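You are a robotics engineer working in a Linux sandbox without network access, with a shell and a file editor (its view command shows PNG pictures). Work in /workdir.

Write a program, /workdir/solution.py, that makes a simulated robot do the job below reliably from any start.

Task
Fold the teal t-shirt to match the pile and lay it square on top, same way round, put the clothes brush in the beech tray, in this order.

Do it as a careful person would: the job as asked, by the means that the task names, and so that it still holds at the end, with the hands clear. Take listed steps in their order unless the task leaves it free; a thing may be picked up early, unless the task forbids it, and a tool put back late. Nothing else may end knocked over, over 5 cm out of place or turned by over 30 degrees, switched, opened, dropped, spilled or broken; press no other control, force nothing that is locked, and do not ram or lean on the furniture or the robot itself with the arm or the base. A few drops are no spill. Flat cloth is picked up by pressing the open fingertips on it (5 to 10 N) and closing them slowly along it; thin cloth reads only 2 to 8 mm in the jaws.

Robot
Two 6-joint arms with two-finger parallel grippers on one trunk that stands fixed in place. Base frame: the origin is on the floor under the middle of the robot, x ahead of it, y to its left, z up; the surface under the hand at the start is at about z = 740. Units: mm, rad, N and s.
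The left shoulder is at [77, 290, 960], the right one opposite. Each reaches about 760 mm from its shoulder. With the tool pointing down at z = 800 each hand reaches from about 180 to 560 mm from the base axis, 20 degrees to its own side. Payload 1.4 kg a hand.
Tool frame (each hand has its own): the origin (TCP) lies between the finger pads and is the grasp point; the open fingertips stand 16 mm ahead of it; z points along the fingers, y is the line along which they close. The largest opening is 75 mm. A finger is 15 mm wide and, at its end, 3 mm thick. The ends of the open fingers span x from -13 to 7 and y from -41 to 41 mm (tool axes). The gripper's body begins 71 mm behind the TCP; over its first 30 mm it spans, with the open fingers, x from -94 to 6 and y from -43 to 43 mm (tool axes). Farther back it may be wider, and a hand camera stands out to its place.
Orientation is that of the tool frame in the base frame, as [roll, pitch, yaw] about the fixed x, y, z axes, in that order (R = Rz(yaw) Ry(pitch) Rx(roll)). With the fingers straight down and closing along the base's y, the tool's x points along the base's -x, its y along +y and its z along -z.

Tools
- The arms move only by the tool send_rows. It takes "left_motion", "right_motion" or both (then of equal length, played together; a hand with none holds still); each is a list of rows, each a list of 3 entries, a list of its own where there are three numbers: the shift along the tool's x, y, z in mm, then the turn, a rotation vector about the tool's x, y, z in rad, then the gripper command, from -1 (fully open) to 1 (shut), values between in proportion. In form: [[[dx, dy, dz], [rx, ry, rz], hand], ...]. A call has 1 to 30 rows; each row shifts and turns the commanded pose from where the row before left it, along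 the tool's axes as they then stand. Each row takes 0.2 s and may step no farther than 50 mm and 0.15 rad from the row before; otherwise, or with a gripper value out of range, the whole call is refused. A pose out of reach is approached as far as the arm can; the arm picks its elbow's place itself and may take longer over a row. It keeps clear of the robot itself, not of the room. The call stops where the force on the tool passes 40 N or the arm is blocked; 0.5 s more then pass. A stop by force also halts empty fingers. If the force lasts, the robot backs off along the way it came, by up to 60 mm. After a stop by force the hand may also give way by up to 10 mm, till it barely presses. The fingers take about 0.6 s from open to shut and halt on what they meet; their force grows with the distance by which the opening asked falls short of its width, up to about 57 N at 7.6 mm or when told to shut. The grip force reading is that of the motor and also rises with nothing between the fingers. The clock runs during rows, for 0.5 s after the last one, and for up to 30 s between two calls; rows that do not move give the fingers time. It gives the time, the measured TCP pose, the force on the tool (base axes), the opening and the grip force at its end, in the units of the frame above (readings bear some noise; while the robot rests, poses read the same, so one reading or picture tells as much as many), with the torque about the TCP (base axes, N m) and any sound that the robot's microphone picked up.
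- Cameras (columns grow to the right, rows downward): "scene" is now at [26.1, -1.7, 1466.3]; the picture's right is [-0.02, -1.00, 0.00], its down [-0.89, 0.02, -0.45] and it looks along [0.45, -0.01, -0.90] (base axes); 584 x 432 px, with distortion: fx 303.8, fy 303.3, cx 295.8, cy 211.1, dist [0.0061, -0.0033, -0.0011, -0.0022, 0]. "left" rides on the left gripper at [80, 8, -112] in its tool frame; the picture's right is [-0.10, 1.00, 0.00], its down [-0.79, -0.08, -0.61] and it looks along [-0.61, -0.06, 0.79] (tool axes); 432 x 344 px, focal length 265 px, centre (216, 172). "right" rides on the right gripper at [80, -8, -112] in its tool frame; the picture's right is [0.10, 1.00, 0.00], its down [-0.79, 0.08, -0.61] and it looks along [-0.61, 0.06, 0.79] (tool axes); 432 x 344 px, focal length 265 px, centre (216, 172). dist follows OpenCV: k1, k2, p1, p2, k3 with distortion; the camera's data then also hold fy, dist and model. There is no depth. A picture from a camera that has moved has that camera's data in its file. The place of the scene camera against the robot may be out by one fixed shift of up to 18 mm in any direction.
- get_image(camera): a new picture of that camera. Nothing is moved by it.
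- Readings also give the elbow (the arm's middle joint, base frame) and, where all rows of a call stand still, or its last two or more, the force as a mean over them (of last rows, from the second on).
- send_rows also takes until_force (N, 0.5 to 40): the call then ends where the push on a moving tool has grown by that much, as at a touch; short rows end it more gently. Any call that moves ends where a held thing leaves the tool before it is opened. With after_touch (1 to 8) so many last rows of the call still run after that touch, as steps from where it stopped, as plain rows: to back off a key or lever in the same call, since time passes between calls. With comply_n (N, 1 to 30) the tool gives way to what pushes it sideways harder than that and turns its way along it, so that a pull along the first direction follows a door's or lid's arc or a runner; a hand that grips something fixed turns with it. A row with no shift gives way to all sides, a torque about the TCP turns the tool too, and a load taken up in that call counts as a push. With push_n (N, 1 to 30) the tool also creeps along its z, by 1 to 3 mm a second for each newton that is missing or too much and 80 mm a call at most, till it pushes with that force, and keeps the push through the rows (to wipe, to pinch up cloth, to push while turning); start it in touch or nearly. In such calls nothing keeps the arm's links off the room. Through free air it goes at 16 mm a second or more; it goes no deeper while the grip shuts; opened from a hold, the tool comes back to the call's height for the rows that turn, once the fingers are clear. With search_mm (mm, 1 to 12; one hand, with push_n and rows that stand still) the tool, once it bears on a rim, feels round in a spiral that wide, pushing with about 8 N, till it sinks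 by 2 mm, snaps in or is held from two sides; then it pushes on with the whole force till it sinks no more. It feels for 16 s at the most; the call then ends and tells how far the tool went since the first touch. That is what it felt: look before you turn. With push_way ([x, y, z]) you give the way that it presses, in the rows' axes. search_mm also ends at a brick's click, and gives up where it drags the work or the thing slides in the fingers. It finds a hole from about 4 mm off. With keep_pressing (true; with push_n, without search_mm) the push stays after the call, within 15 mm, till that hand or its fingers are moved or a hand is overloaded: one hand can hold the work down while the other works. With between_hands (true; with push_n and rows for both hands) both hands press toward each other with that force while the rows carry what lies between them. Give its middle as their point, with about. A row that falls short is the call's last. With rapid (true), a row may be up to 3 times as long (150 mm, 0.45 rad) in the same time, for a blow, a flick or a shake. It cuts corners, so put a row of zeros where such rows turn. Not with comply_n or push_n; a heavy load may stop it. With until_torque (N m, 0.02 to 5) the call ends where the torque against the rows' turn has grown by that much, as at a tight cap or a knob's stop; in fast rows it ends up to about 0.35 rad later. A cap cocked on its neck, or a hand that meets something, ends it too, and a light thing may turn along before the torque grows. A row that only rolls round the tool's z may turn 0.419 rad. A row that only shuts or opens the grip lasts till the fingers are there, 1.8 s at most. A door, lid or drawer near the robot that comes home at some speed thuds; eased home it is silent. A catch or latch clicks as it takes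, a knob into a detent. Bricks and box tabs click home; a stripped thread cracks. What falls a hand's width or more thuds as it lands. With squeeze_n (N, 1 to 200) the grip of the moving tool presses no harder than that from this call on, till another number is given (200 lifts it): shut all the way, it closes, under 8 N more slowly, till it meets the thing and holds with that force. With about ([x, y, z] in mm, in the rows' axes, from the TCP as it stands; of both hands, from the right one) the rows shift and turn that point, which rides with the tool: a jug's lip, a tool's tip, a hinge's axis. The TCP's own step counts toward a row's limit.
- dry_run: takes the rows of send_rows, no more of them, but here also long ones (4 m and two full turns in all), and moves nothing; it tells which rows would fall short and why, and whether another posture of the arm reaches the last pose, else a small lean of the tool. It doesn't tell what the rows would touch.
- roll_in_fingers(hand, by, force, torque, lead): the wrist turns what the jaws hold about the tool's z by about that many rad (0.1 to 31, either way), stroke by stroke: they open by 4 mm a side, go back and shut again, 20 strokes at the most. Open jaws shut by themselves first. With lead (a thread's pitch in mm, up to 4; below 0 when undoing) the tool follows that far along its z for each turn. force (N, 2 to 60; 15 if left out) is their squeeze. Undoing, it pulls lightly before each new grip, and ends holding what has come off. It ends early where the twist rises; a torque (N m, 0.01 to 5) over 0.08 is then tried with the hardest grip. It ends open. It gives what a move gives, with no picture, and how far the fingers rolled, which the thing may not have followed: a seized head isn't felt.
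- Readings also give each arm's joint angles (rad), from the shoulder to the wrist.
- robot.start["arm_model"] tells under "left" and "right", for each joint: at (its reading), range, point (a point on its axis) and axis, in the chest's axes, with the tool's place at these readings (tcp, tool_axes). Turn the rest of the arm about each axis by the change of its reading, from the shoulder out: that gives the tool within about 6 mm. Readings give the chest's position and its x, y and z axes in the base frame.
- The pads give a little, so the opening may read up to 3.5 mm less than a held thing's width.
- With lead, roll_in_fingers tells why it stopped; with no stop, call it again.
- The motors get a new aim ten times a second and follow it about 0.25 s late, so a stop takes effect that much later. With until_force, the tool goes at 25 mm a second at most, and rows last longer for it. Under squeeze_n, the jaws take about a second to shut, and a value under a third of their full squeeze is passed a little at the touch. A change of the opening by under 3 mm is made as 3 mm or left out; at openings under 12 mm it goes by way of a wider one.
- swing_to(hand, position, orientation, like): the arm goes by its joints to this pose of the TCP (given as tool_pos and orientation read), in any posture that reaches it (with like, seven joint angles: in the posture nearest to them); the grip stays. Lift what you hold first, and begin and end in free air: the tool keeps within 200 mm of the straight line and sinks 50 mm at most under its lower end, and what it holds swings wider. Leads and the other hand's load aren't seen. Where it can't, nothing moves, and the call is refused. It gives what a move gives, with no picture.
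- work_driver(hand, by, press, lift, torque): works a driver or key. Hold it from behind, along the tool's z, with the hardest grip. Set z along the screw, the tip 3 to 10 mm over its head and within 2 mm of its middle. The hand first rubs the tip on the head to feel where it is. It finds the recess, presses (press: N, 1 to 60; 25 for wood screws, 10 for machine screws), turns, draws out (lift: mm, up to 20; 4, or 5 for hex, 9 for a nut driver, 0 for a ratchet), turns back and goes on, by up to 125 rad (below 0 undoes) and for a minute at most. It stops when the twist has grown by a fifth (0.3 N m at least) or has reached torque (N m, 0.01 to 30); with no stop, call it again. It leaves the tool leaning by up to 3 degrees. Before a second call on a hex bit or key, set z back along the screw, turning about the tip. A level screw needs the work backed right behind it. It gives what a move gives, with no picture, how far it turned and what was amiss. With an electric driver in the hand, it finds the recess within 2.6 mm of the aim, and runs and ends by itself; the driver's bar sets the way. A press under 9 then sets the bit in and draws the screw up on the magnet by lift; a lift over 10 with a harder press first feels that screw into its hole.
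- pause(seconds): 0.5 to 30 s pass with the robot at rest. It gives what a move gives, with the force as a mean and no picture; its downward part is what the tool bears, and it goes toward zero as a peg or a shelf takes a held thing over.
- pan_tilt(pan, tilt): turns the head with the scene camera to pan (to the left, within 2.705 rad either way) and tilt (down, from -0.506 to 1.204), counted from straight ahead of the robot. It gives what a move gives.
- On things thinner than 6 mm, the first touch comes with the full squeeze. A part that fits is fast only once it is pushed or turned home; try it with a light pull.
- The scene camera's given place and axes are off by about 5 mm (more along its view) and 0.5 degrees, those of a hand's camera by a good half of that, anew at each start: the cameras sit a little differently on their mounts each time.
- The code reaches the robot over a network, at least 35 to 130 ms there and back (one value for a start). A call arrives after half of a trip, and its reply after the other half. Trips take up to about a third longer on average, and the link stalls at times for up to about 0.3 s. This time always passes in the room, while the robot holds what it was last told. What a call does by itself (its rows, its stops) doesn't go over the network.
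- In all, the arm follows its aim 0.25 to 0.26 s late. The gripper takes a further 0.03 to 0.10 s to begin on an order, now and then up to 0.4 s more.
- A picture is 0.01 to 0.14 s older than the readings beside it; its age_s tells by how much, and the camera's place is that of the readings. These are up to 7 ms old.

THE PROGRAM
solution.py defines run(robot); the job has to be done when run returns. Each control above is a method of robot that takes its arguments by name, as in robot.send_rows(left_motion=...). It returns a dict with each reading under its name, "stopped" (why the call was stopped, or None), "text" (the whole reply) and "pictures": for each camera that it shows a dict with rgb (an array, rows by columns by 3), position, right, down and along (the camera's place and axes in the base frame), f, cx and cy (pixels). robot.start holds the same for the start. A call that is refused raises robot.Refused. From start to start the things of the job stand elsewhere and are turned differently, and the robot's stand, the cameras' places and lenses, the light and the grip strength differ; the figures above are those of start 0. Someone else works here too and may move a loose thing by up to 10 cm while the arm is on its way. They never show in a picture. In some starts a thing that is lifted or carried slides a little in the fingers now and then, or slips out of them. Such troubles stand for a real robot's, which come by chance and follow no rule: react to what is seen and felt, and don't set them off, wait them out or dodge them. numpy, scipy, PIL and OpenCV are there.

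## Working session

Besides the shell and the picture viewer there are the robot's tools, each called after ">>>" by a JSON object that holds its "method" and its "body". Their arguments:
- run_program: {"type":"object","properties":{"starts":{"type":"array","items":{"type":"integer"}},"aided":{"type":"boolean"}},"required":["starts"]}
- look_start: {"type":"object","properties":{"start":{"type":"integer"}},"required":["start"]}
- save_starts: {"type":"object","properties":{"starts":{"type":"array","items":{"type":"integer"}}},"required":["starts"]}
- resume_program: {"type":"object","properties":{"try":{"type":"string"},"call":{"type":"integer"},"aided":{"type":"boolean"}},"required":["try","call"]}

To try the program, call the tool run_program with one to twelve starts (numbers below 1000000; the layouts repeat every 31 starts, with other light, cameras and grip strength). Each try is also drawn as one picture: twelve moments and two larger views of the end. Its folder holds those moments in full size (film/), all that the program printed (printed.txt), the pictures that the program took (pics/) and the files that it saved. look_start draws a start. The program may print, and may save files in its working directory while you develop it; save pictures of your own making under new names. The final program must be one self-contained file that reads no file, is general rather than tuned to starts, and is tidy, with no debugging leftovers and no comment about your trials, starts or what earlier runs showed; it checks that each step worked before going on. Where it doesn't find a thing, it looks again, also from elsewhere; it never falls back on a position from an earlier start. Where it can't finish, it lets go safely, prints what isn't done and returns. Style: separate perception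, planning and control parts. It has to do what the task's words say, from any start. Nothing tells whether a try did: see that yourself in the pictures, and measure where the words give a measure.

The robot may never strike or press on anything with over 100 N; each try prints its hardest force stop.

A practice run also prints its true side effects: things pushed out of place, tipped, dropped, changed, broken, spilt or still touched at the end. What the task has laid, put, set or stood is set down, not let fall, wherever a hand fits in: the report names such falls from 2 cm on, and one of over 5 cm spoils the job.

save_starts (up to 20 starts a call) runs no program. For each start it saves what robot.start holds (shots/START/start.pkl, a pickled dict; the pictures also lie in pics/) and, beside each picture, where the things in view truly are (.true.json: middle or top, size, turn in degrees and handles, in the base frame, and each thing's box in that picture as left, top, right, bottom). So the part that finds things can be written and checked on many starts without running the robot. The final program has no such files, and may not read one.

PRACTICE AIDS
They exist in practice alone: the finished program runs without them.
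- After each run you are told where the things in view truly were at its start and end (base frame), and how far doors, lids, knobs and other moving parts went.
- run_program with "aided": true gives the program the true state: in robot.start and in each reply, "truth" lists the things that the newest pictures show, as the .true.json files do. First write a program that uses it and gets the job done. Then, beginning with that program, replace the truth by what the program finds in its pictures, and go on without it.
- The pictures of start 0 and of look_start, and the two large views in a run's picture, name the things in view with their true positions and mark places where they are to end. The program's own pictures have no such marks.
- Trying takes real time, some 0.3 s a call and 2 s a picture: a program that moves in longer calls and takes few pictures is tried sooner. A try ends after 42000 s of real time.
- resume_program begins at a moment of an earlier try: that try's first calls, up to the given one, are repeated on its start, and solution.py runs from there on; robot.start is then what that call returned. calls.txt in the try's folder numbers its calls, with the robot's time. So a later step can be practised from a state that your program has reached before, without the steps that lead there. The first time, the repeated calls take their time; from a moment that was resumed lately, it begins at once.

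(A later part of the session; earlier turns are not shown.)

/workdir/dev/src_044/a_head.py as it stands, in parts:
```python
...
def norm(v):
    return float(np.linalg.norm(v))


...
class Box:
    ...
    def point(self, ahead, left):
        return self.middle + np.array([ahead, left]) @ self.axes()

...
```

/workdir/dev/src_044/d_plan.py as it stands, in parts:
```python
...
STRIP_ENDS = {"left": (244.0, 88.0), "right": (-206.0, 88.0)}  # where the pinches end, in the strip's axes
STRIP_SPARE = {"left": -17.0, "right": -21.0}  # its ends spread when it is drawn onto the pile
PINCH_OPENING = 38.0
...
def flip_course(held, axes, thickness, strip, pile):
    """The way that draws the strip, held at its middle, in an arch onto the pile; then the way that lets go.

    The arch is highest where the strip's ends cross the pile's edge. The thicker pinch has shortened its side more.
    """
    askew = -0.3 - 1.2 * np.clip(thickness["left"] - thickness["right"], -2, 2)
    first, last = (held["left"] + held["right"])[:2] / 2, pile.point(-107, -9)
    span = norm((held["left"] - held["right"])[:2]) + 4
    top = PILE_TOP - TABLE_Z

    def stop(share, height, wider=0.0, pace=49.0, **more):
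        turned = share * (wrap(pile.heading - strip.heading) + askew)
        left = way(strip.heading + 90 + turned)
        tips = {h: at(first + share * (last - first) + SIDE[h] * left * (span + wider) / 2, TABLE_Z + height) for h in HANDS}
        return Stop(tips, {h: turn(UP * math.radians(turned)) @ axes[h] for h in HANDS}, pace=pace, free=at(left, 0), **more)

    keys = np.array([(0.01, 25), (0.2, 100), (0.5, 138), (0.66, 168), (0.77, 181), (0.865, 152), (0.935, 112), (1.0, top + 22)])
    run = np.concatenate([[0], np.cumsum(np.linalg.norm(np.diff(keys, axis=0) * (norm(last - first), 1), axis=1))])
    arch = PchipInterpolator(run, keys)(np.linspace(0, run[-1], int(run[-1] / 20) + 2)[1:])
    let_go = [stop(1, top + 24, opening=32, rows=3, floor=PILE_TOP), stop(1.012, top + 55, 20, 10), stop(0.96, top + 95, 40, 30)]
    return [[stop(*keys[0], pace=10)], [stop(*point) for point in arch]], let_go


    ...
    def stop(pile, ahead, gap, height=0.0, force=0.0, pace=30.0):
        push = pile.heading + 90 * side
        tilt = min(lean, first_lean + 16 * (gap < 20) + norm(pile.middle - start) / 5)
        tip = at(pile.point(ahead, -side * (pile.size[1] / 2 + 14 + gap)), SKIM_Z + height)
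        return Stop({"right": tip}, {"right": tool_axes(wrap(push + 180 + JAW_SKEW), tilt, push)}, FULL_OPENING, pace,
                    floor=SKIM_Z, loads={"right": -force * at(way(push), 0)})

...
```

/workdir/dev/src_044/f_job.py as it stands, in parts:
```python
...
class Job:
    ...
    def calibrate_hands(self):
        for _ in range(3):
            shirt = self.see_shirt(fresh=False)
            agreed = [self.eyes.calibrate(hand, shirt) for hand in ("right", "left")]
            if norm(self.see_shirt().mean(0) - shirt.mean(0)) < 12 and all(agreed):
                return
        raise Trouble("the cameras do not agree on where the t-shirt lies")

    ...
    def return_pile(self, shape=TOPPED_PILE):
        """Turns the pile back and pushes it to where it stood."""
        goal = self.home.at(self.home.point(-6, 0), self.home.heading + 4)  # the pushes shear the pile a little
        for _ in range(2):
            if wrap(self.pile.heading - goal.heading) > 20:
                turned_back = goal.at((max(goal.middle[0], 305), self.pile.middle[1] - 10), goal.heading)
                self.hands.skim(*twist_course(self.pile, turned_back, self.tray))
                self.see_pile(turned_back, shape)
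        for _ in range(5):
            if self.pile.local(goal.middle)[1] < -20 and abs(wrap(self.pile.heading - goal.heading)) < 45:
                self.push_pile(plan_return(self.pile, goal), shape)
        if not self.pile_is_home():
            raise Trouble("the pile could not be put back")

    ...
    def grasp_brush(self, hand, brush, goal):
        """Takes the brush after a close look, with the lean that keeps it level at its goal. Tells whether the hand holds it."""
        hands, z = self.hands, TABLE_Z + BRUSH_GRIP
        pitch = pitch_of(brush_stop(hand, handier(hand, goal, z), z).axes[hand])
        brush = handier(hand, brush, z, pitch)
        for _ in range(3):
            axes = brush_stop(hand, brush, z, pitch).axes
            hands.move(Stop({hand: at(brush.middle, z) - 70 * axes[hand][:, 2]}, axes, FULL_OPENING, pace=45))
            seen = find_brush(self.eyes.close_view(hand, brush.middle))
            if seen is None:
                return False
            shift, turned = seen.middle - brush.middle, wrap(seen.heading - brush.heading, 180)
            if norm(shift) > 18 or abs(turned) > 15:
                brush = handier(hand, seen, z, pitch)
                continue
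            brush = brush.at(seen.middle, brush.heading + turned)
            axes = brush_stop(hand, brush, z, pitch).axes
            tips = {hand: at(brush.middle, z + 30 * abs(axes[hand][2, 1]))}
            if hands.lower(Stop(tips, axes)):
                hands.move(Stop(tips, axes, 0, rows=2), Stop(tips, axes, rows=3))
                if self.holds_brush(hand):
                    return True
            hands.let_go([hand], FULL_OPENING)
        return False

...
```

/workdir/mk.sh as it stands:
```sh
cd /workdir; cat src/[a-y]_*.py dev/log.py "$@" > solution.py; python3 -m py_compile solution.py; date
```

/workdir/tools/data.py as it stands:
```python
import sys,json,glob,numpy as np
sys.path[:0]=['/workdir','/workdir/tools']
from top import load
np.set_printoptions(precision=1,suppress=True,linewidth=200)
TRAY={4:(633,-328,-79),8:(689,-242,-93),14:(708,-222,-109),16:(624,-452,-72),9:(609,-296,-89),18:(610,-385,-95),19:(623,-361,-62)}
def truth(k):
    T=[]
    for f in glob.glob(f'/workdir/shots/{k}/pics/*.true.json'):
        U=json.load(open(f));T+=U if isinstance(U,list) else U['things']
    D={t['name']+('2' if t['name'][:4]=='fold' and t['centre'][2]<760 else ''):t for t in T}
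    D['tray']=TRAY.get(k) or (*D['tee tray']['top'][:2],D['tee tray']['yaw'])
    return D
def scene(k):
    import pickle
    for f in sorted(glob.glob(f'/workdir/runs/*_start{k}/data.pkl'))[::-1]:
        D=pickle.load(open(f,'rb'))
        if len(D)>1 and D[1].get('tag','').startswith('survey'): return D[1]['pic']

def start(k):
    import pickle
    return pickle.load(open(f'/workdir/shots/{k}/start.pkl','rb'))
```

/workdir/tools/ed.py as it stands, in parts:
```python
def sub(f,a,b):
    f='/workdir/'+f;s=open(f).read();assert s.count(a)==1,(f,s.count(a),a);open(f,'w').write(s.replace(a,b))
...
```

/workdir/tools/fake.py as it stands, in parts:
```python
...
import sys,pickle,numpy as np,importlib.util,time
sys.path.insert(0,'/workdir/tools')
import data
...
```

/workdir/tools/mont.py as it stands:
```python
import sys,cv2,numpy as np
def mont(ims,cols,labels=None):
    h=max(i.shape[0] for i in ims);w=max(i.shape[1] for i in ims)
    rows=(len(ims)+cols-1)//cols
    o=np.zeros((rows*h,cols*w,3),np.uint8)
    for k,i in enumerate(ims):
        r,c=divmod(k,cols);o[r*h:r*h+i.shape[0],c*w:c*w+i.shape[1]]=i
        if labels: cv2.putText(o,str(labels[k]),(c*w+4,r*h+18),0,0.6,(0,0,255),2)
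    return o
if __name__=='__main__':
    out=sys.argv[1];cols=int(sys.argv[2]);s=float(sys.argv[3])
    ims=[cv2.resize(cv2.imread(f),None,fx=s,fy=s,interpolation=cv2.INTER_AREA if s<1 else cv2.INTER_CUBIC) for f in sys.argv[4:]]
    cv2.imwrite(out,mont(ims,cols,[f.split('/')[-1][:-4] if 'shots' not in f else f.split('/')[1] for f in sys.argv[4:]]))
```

View /workdir/v/a.png

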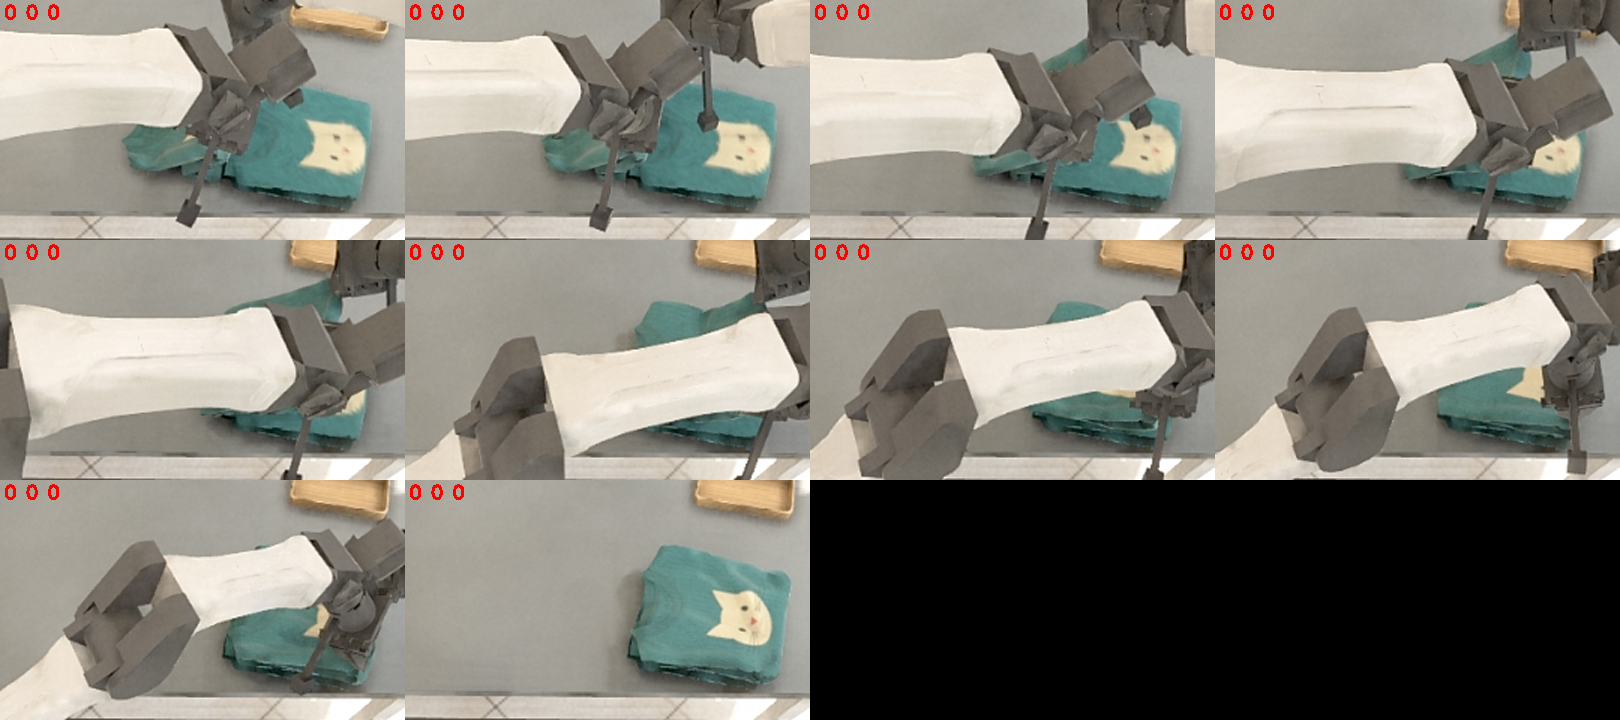

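```bash
cd /workdir && python3 - <<'E'
import sys;sys.path.insert(0,'/workdir/tools')
from ed import *
sub('src/d_plan.py',"The arch is highest where the strip's ends cross","The hands go highest and slowest where the strip's ends cross")
sub('src/d_plan.py','[stop(*point) for point in arch]], let_go','[stop(share, height, pace=6 if 0.6 < share < 0.95 else 49) for share, height in arch]], let_go')
sub('src/d_plan.py','{"left": -17.0, "right": -21.0}','{"left": -11.0, "right": -17.0}')
sub('src/f_job.py','self.home.point(-6, 0)','self.home.point(-9, -5)')
sub('src/f_job.py','''        for _ in range(3):
            axes = brush_stop''','''        for _ in range(5):
            axes = brush_stop''')
sub('src/f_job.py','if norm(shift) > 18 or abs(turned) > 15:','if norm(shift) > 9 or abs(turned) > 8:')
E
sh mk.sh; OMP_NUM_THREADS=1 python3 tools/fake.py 11 | grep -E "!!|Error|File|Stopped|== end" | cut -c1-200
```

```text
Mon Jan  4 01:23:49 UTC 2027
   !! strain fold_onto_pile>carry_cloth 0.03 {} {'left': [243.0, -263.0, 800.0], 'right': [418.0, -304.0, 800.0]}
   !! PLATE fold_onto_pile>carry_cloth left 7 [ 242. -259.  796.]
   !! PLATE fold_onto_pile>carry_cloth left 6 [ 241. -261.  794.]
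== end 11 252.4 cpu 7
```

>>> {"method": "run_program", "body": {"starts": [11,124,14,5,41,47,50,39,40,46,48,37], "aided": true}}

```text
start 11: the program ran to its end; ended at 305 s after 148 calls; force stops 0; side effects: none; picture: runs/047_start11/film.png
truly, at the start (base frame, mm): teal t-shirt middle [516.0, 96.0, 747.0], its own corners (two of the hem, then the upper outer ends) [[355.0, 260.0, 742.0], [332.0, -24.0, 742.0], [546.0, -144.0, 742.0], [632.0, 320.0, 742.0]], the middle of its top edge [705.0, 65.0, 746.0], 67% lying open; clothes brush middle [431.0, 441.0, 756.0], turned -138.0 degrees; tee tray top [664.0, -284.0, 745.0], turned -102.0 degrees; folded teal t-shirt middle [411.0, -302.0, 771.0], turned -91.0 degrees; folded teal t-shirt middle [408.0, -300.0, 750.0], turned -93.0 degrees
truly, at the end (base frame, mm): teal t-shirt middle [400.0, -309.0, 792.0], its own corners (two of the hem, then the upper outer ends) [[498.0, -234.0, 792.0], [515.0, -361.0, 789.0], [450.0, -280.0, 787.0], [452.0, -360.0, 795.0]], the middle of its top edge [521.0, -318.0, 783.0], 30% lying open; clothes brush middle [660.0, -294.0, 761.0], turned 169.0 degrees; tee tray top [664.0, -284.0, 745.0], turned -102.0 degrees; folded teal t-shirt middle [412.0, -299.0, 750.0], turned -88.0 degrees

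start 124: the program ran to its end; ended at 299 s after 140 calls; force stops 0; side effects: none; picture: runs/047_start124/film.png
truly, at the start (base frame, mm): teal t-shirt middle [384.0, 37.0, 747.0], its own corners (two of the hem, then the upper outer ends) [[220.0, 198.0, 742.0], [202.0, -86.0, 742.0], [418.0, -202.0, 743.0], [496.0, 262.0, 743.0]], the middle of its top edge [573.0, 9.0, 746.0], 67% lying open; clothes brush middle [303.0, 333.0, 756.0], turned 114.0 degrees; tee tray top [519.0, -367.0, 745.0], turned -95.0 degrees; folded teal t-shirt middle [306.0, -395.0, 771.0], turned -91.0 degrees; folded teal t-shirt middle [303.0, -392.0, 750.0], turned -93.0 degrees; beech tray middle [519.0, -367.0, 752.0], turned -95.0 degrees; wheel knob middle [420.0, 530.0, 749.0], turned -90.0 degrees
truly, at the end (base frame, mm): teal t-shirt middle [306.0, -393.0, 794.0], its own corners (two of the hem, then the upper outer ends) [[409.0, -364.0, 788.0], [411.0, -437.0, 789.0], [362.0, -337.0, 791.0], [353.0, -452.0, 795.0]], the middle of its top edge [433.0, -391.0, 783.0], 28% lying open; clothes brush middle [511.0, -376.0, 761.0], turned -6.0 degrees; tee tray top [519.0, -367.0, 745.0], turned -95.0 degrees; folded teal t-shirt middle [317.0, -389.0, 771.0], turned -88.0 degrees; folded teal t-shirt middle [324.0, -387.0, 750.0], turned -88.0 degrees; beech tray middle [519.0, -367.0, 752.0], turned -95.0 degrees; wheel knob middle [420.0, 530.0, 749.0], turned -90.0 degrees; yellow slider middle [422.0, 602.0, 757.0], turned -102.0 degrees

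start 14: the program ran to its end; ended at 283 s after 141 calls; force stops 0; side effects: none; picture: runs/047_start14/film.png
truly, at the start (base frame, mm): teal t-shirt middle [453.0, 79.0, 747.0], its own corners (two of the hem, then the upper outer ends) [[290.0, 241.0, 742.0], [270.0, -43.0, 742.0], [486.0, -160.0, 742.0], [566.0, 304.0, 742.0]], the middle of its top edge [642.0, 50.0, 746.0], 66% lying open; clothes brush middle [371.0, 373.0, 756.0], turned -37.0 degrees; folded teal t-shirt middle [361.0, -311.0, 771.0], turned -89.0 degrees; folded teal t-shirt middle [358.0, -307.0, 750.0], turned -91.0 degrees; wheel knob middle [470.0, 580.0, 749.0], turned -90.0 degrees
truly, at the end (base frame, mm): teal t-shirt middle [350.0, -298.0, 793.0], its own corners (two of the hem, then the upper outer ends) [[442.0, -271.0, 789.0], [451.0, -370.0, 789.0], [394.0, -260.0, 791.0], [413.0, -351.0, 799.0]], the middle of its top edge [476.0, -294.0, 783.0], 29% lying open; clothes brush middle [712.0, -211.0, 761.0], turned -21.0 degrees; tee tray top [708.0, -222.0, 745.0], turned -109.0 degrees; folded teal t-shirt middle [377.0, -301.0, 750.0], turned -87.0 degrees

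start 5: the program ran to its end; ended at 267 s after 131 calls; force stops 0; side effects: none; picture: runs/047_start5/film.png
truly, at the start (base frame, mm): teal t-shirt middle [434.0, 87.0, 747.0], its own corners (two of the hem, then the upper outer ends) [[270.0, 249.0, 742.0], [252.0, -36.0, 742.0], [468.0, -152.0, 743.0], [546.0, 312.0, 743.0]], the middle of its top edge [623.0, 59.0, 746.0], 67% lying open; clothes brush middle [455.0, 420.0, 756.0], turned 103.0 degrees; tee tray top [617.0, -215.0, 745.0], turned -110.0 degrees; folded teal t-shirt middle [361.0, -311.0, 771.0], turned -89.0 degrees; folded teal t-shirt middle [358.0, -307.0, 750.0], turned -91.0 degrees
truly, at the end (base frame, mm): teal t-shirt middle [360.0, -313.0, 792.0], its own corners (two of the hem, then the upper outer ends) [[466.0, -275.0, 786.0], [449.0, -371.0, 789.0], [414.0, -276.0, 791.0], [415.0, -373.0, 796.0]], the middle of its top edge [489.0, -312.0, 780.0], 30% lying open; clothes brush middle [622.0, -199.0, 761.0], turned 161.0 degrees; tee tray top [617.0, -215.0, 745.0], turned -110.0 degrees; folded teal t-shirt middle [366.0, -308.0, 771.0], turned -88.0 degrees; folded teal t-shirt middle [373.0, -304.0, 750.0], turned -88.0 degrees; wheel knob middle [470.0, 580.0, 749.0], turned -90.0 degrees

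start 41: the program ran to its end; ended at 280 s after 131 calls; force stops 0; side effects: none; picture: runs/047_start41/film.png
truly, at the start (base frame, mm): teal t-shirt middle [380.0, 161.0, 747.0], its own corners (two of the hem, then the upper outer ends) [[215.0, 321.0, 742.0], [199.0, 37.0, 742.0], [416.0, -78.0, 742.0], [490.0, 387.0, 742.0]], the middle of its top edge [570.0, 134.0, 746.0], 66% lying open; clothes brush middle [310.0, 463.0, 756.0], turned -21.0 degrees; tee tray top [531.0, -172.0, 745.0], turned -100.0 degrees; folded teal t-shirt middle [312.0, -294.0, 771.0], turned -88.0 degrees; folded teal t-shirt middle [309.0, -290.0, 750.0], turned -91.0 degrees; beech tray middle [531.0, -172.0, 752.0], turned -100.0 degrees; wheel knob middle [420.0, 630.0, 749.0], turned -90.0 degrees
truly, at the end (base frame, mm): teal t-shirt middle [306.0, -298.0, 793.0], its own corners (two of the hem, then the upper outer ends) [[413.0, -265.0, 786.0], [409.0, -354.0, 792.0], [361.0, -247.0, 791.0], [352.0, -361.0, 797.0]], the middle of its top edge [433.0, -299.0, 783.0], 28% lying open; clothes brush middle [529.0, -160.0, 761.0], turned -10.0 degrees; tee tray top [531.0, -172.0, 745.0], turned -100.0 degrees; folded teal t-shirt middle [318.0, -292.0, 771.0], turned -88.0 degrees; folded teal t-shirt middle [327.0, -289.0, 750.0], turned -88.0 degrees; beech tray middle [531.0, -172.0, 752.0], turned -100.0 degrees

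start 47: the program ran to its end; ended at 296 s after 146 calls; force stops 0; side effects: none; picture: runs/047_start47/film.png
truly, at the start (base frame, mm): teal t-shirt middle [509.0, -53.0, 747.0], its own corners (two of the hem, then the upper outer ends) [[351.0, 114.0, 742.0], [322.0, -169.0, 742.0], [534.0, -293.0, 742.0], [629.0, 168.0, 742.0]], the middle of its top edge [697.0, -88.0, 746.0], 67% lying open; clothes brush middle [460.0, 302.0, 756.0], turned -80.0 degrees; tee tray top [624.0, -452.0, 745.0], turned -72.0 degrees; folded teal t-shirt middle [357.0, -476.0, 771.0], turned -87.0 degrees; folded teal t-shirt middle [356.0, -471.0, 750.0], turned -89.0 degrees; beech tray middle [624.0, -452.0, 752.0], turned -72.0 degrees; wheel knob middle [470.0, 430.0, 749.0], turned -90.0 degrees
truly, at the end (base frame, mm): teal t-shirt middle [365.0, -477.0, 792.0], its own corners (two of the hem, then the upper outer ends) [[466.0, -434.0, 788.0], [479.0, -554.0, 792.0], [405.0, -439.0, 790.0], [428.0, -512.0, 791.0]], the middle of its top edge [491.0, -493.0, 783.0], 30% lying open; clothes brush middle [630.0, -468.0, 761.0], turned -156.0 degrees; tee tray top [624.0, -452.0, 745.0], turned -72.0 degrees; folded teal t-shirt middle [380.0, -467.0, 750.0], turned -84.0 degrees; wheel knob middle [470.0, 430.0, 749.0], turned -90.0 degrees; yellow slider middle [472.0, 502.0, 757.0], turned -102.0 degrees; stop peg middle [545.0, 530.0, 755.0], turned -90.0 degrees; red slider middle [472.0, 585.0, 757.0], turned -82.0 degrees

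start 50: the program ran to its end; ended at 297 s after 149 calls; force stops 0; side effects: none; picture: runs/047_start50/film.png
truly, at the start (base frame, mm): teal t-shirt middle [464.0, -69.0, 747.0], its own corners (two of the hem, then the upper outer ends) [[301.0, 93.0, 742.0], [281.0, -191.0, 742.0], [496.0, -308.0, 742.0], [577.0, 156.0, 742.0]], the middle of its top edge [653.0, -99.0, 746.0], 66% lying open; clothes brush middle [366.0, 276.0, 756.0], turned -103.0 degrees; tee tray top [623.0, -362.0, 745.0], turned -62.0 degrees; folded teal t-shirt middle [362.0, -476.0, 771.0], turned -91.0 degrees; folded teal t-shirt middle [359.0, -474.0, 750.0], turned -94.0 degrees
truly, at the end (base frame, mm): teal t-shirt middle [364.0, -474.0, 794.0], its own corners (two of the hem, then the upper outer ends) [[463.0, -453.0, 790.0], [462.0, -537.0, 796.0], [412.0, -429.0, 791.0], [421.0, -514.0, 802.0]], the middle of its top edge [489.0, -465.0, 783.0], 29% lying open; clothes brush middle [632.0, -365.0, 761.0], turned -153.0 degrees; tee tray top [623.0, -362.0, 745.0], turned -62.0 degrees; folded teal t-shirt middle [372.0, -474.0, 771.0], turned -90.0 degrees; folded teal t-shirt middle [388.0, -472.0, 750.0], turned -89.0 degrees; wheel knob middle [470.0, 430.0, 749.0], turned -90.0 degrees; yellow slider middle [472.0, 502.0, 757.0], turned -102.0 degrees

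start 39: the program ran to its end; ended at 267 s after 130 calls; force stops 0; side effects: none; picture: runs/047_start39/film.png
truly, at the start (base frame, mm): teal t-shirt middle [499.0, 105.0, 747.0], its own corners (two of the hem, then the upper outer ends) [[317.0, 245.0, 742.0], [334.0, -39.0, 742.0], [563.0, -128.0, 742.0], [582.0, 343.0, 742.0]], the middle of its top edge [691.0, 101.0, 746.0], 66% lying open; clothes brush middle [487.0, 446.0, 756.0], turned -88.0 degrees; tee tray top [689.0, -242.0, 745.0], turned -93.0 degrees; folded teal t-shirt middle [357.0, -292.0, 771.0], turned -91.0 degrees; folded teal t-shirt middle [354.0, -291.0, 750.0], turned -94.0 degrees
truly, at the end (base frame, mm): teal t-shirt middle [354.0, -292.0, 793.0], its own corners (two of the hem, then the upper outer ends) [[466.0, -270.0, 787.0], [461.0, -368.0, 788.0], [404.0, -235.0, 791.0], [407.0, -343.0, 794.0]], the middle of its top edge [474.0, -297.0, 783.0], 28% lying open; clothes brush middle [697.0, -254.0, 761.0], turned 175.0 degrees; tee tray top [689.0, -242.0, 745.0], turned -93.0 degrees; folded teal t-shirt middle [364.0, -292.0, 771.0], turned -90.0 degrees; folded teal t-shirt middle [369.0, -291.0, 750.0], turned -91.0 degrees; wheel knob middle [470.0, 580.0, 749.0], turned -90.0 degrees

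start 40: the program ran to its end; ended at 338 s after 168 calls; force stops 0; side effects: none; picture: runs/047_start40/film.png
truly, at the start (base frame, mm): teal t-shirt middle [384.0, -13.0, 747.0], its own corners (two of the hem, then the upper outer ends) [[220.0, 148.0, 742.0], [202.0, -136.0, 742.0], [418.0, -252.0, 743.0], [496.0, 212.0, 743.0]], the middle of its top edge [573.0, -41.0, 746.0], 67% lying open; clothes brush middle [549.0, 315.0, 756.0], turned 99.0 degrees; wheel knob middle [420.0, 480.0, 749.0], turned -90.0 degrees; yellow slider middle [422.0, 552.0, 757.0], turned -102.0 degrees; folded teal t-shirt middle [312.0, -393.0, 771.0], turned -84.0 degrees; folded teal t-shirt middle [312.0, -386.0, 750.0], turned -86.0 degrees; red slider middle [422.0, 635.0, 757.0], turned -82.0 degrees; stop peg middle [495.0, 580.0, 755.0], turned -90.0 degrees; blue slider middle [422.0, 718.0, 757.0], turned -85.0 degrees; beech tray middle [609.0, -296.0, 752.0], turned -89.0 degrees; treat wheel middle [520.0, 680.0, 749.0], turned -90.0 degrees
truly, at the end (base frame, mm): teal t-shirt middle [286.0, -411.0, 794.0], its own corners (two of the hem, then the upper outer ends) [[381.0, -370.0, 790.0], [392.0, -472.0, 789.0], [328.0, -367.0, 791.0], [357.0, -456.0, 796.0]], the middle of its top edge [411.0, -400.0, 783.0], 28% lying open; clothes brush middle [613.0, -284.0, 761.0], turned -177.0 degrees; tee tray top [609.0, -296.0, 745.0], turned -89.0 degrees; folded teal t-shirt middle [293.0, -408.0, 771.0], turned -83.0 degrees; folded teal t-shirt middle [301.0, -386.0, 750.0], turned -80.0 degrees; wheel knob middle [420.0, 480.0, 749.0], turned -90.0 degrees; yellow slider middle [422.0, 552.0, 757.0], turned -102.0 degrees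; stop peg middle [495.0, 580.0, 755.0], turned -90.0 degrees

start 46: the program ran to its end; ended at 291 s after 139 calls; force stops 0; side effects: none; picture: runs/047_start46/film.png
truly, at the start (base frame, mm): teal t-shirt middle [370.0, -20.0, 747.0], its own corners (two of the hem, then the upper outer ends) [[203.0, 137.0, 742.0], [190.0, -147.0, 742.0], [409.0, -259.0, 742.0], [478.0, 207.0, 742.0]], the middle of its top edge [560.0, -45.0, 746.0], 66% lying open; clothes brush middle [351.0, 287.0, 756.0], turned 56.0 degrees; folded teal t-shirt middle [301.0, -420.0, 771.0], turned -88.0 degrees; folded teal t-shirt middle [298.0, -415.0, 750.0], turned -91.0 degrees; wheel knob middle [420.0, 480.0, 749.0], turned -90.0 degrees
truly, at the end (base frame, mm): teal t-shirt middle [292.0, -412.0, 794.0], its own corners (two of the hem, then the upper outer ends) [[400.0, -360.0, 789.0], [397.0, -474.0, 798.0], [342.0, -357.0, 791.0], [338.0, -461.0, 803.0]], the middle of its top edge [413.0, -411.0, 784.0], 27% lying open; clothes brush middle [618.0, -323.0, 761.0], turned 37.0 degrees; tee tray top [617.0, -312.0, 745.0], turned -53.0 degrees; folded teal t-shirt middle [311.0, -413.0, 750.0], turned -86.0 degrees; wheel knob middle [420.0, 480.0, 749.0], turned -90.0 degrees; yellow slider middle [422.0, 552.0, 757.0], turned -102.0 degrees

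start 48: the program ran to its end; ended at 273 s after 132 calls; force stops 0; side effects: none; picture: runs/047_start48/film.png
truly, at the start (base frame, mm): teal t-shirt middle [468.0, 86.0, 747.0], its own corners (two of the hem, then the upper outer ends) [[298.0, 240.0, 742.0], [291.0, -44.0, 742.0], [511.0, -152.0, 742.0], [571.0, 315.0, 742.0]], the middle of its top edge [659.0, 65.0, 746.0], 67% lying open; clothes brush middle [445.0, 414.0, 756.0], turned 134.0 degrees; folded teal t-shirt middle [356.0, -302.0, 771.0], turned -88.0 degrees; folded teal t-shirt middle [353.0, -298.0, 750.0], turned -91.0 degrees; wheel knob middle [470.0, 580.0, 749.0], turned -90.0 degrees
truly, at the end (base frame, mm): teal t-shirt middle [349.0, -303.0, 793.0], its own corners (two of the hem, then the upper outer ends) [[447.0, -275.0, 789.0], [452.0, -347.0, 791.0], [395.0, -263.0, 791.0], [418.0, -348.0, 796.0]], the middle of its top edge [474.0, -299.0, 783.0], 29% lying open; clothes brush middle [598.0, -357.0, 761.0], turned -9.0 degrees; tee tray top [601.0, -346.0, 745.0], turned -100.0 degrees; folded teal t-shirt middle [367.0, -297.0, 750.0], turned -86.0 degrees; wheel knob middle [470.0, 580.0, 749.0], turned -90.0 degrees

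start 37: the program ran to its end; ended at 281 s after 137 calls; force stops 0; side effects: none; picture: runs/047_start37/film.png
truly, at the start (base frame, mm): teal t-shirt middle [453.0, 49.0, 747.0], its own corners (two of the hem, then the upper outer ends) [[303.0, 223.0, 742.0], [261.0, -59.0, 742.0], [467.0, -193.0, 742.0], [583.0, 264.0, 742.0]], the middle of its top edge [639.0, 5.0, 746.0], 67% lying open; clothes brush middle [281.0, 395.0, 756.0], turned 95.0 degrees; folded teal t-shirt middle [310.0, -354.0, 771.0], turned -92.0 degrees; folded teal t-shirt middle [307.0, -353.0, 750.0], turned -95.0 degrees; wheel knob middle [420.0, 530.0, 749.0], turned -90.0 degrees
truly, at the end (base frame, mm): teal t-shirt middle [304.0, -362.0, 793.0], its own corners (two of the hem, then the upper outer ends) [[411.0, -339.0, 786.0], [401.0, -420.0, 789.0], [351.0, -306.0, 791.0], [360.0, -412.0, 795.0]], the middle of its top edge [426.0, -358.0, 780.0], 28% lying open; clothes brush middle [624.0, -280.0, 761.0], turned 150.0 degrees; tee tray top [619.0, -286.0, 745.0], turned -120.0 degrees; folded teal t-shirt middle [305.0, -355.0, 771.0], turned -92.0 degrees; folded teal t-shirt middle [317.0, -354.0, 750.0], turned -91.0 degrees; wheel knob middle [420.0, 530.0, 749.0], turned -90.0 degrees; yellow slider middle [422.0, 602.0, 757.0], turned -102.0 degrees
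```

```bash
cd /workdir && ls runs | tail -20 && python3 tools/rep.py 047
```

```text
044_start3
044_start42
044_start45
044_start5
044_start7
044_start93
045_start11
046_start11
047_start11
047_start124
047_start14
047_start37
047_start39
047_start40
047_start41
047_start46
047_start47
047_start48
047_start5
047_start50
5: r2.7 l3.9 l5.1 r2.7 | strip 111 86 110 94 gap 20 | top L93 R120 a118,108 fold L98 R89 a-108,-120 neck 123 -8 hem 101 81 z39
      berth 4 4 -4 drag 0 0 0 back -2 123 -1/2 121 1 end 5 3 1/15 3 3 brush -17 -1 0 0 TEXT1
11: r2.1 r2.7 l2.7 l7.2 r5.1 | strip 87 96 105 93 gap 20 | top L109 R130 a91,91 fold L98 R91 a-112,-121 neck 111 -19 hem 91 104 z38
      berth 4 -0 -4 drag 0 0 0 back -8 96 -2/-8 95 0 end -2 -1 3/4 1 5 brush 11 -2 0 0 
14: r3.2 l2.2 l3.1 r3.0 | strip 93 109 96 112 gap 28 | top L101 R111 a91,84 fold L107 R87 a-130,-137 neck 99 2 hem 66 70 z41
      berth 5 0 -4 drag -2 -0 -1 back 4 103 -4/15 110 3 end 16 10 2 brush -12 0 0 0 
37: r5.5 l3.5 l4.2 r3.5 | strip 103 89 92 100 gap 21 | top L108 R110 a107,115 fold L83 R99 a-115,-94 neck 121 1 hem 105 98 z45
      berth 7 2 -3 drag -7 3 -4 back -3 161 1/5 163 5 end -5 -1 0/10 -0 4 brush -8 1 0 0 
39: r2.8 l1.9 l3.4 r2.5 | strip 87 91 102 102 gap 25 | top L105 R106 a98,101 fold L97 R88 a-118,-113 neck 110 -5 hem 102 97 z41
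      berth 5 1 -4 drag 0 0 0 back 2 89 -1/5 90 2 end 7 0 1/15 1 3 brush 12 9 0 0 
40: r5.4 l2.8 l2.2 r3.8 l4.8 | strip 94 98 96 108 gap 22 | top L103 R116 a107,103 fold L92 R99 a-116,-99 neck 118 -6 hem 92 90 z46
      berth 5 0 -3 drag 0 0 0 back 32 209 -2/34 208 0 end -20 -13 1/-11 1 6 brush -12 4 0 0 TEXT7
41: r4.2 l3.8 l6.1 r4.2 | strip 122 63 105 93 gap 26 | top L88 R121 a110,99 fold L95 R85 a-121,-114 neck 115 -11 hem 96 89 z42
      berth 5 4 -4 drag -1 -0 0 back 15 105 -1/20 104 2 end 6 2 0/18 1 3 brush -11 -4 0 0 TEXT3
46: r6.2 l1.7 l4.6 r4.1 | strip 86 98 85 84 gap 17 | top L96 R105 a90,95 fold L104 R83 a-120,-125 neck 102 -5 hem 92 82 z41
      berth 6 5 -4 drag 0 0 0 back 23 223 -6/22 224 0 end 10 7 2 brush 9 -6 0 0 
47: r3.0 l4.2 l3.4 r2.9 | strip 72 103 102 116 gap 19 | top L93 R126 a101,89 fold L98 R99 a-118,-126 neck 108 -37 hem 89 89 z37
      berth 5 1 -4 drag 0 0 0 back 15 278 -3/11 278 0 end 23 8 3 brush 17 1 0 0 
48: r4.9 l3.9 l4.1 r3.6 | strip 98 102 100 98 gap 22 | top L104 R115 a102,99 fold L106 R88 a-109,-111 neck 113 -4 hem 88 88 z42
      berth 4 1 -4 drag 0 0 0 back 9 105 -1/11 105 3 end 5 -1 2/14 1 5 brush 11 -1 0 0 
50: r4.8 l1.8 l6.4 r4.0 | strip 95 99 95 112 gap 33 | top L101 R92 a107,116 fold L92 R101 a-122,-95 neck 117 9 hem 91 90 z41
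      berth 7 4 -3 drag -10 3 -3 back -7 273 -2/-5 273 3 end 10 2 1/29 4 5 brush 7 7 0 0 
124: r2.8 l2.8 l3.4 r3.1 | strip 100 83 97 102 gap 28 | top L86 R116 a107,102 fold L90 R94 a-116,-107 neck 116 -6 hem 93 92 z45
      berth 6 5 -4 drag 0 0 0 back 17 212 2/19 213 4 end 11 6 3/21 6 5 brush 10 -7 0 0 
```

```bash
cd /workdir && python3 tools/show.py 047 laid,end -s 0.75; ls -la v/a.png; wc -l src/*.py
```

```text
-rw-r--r-- 1 agent agent 1851732 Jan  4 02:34 v/a.png
  104 src/a_head.py
  402 src/b_see.py
  151 src/c_kin.py
  329 src/d_plan.py
  194 src/e_ctl.py
  310 src/f_job.py
 1490 total
```

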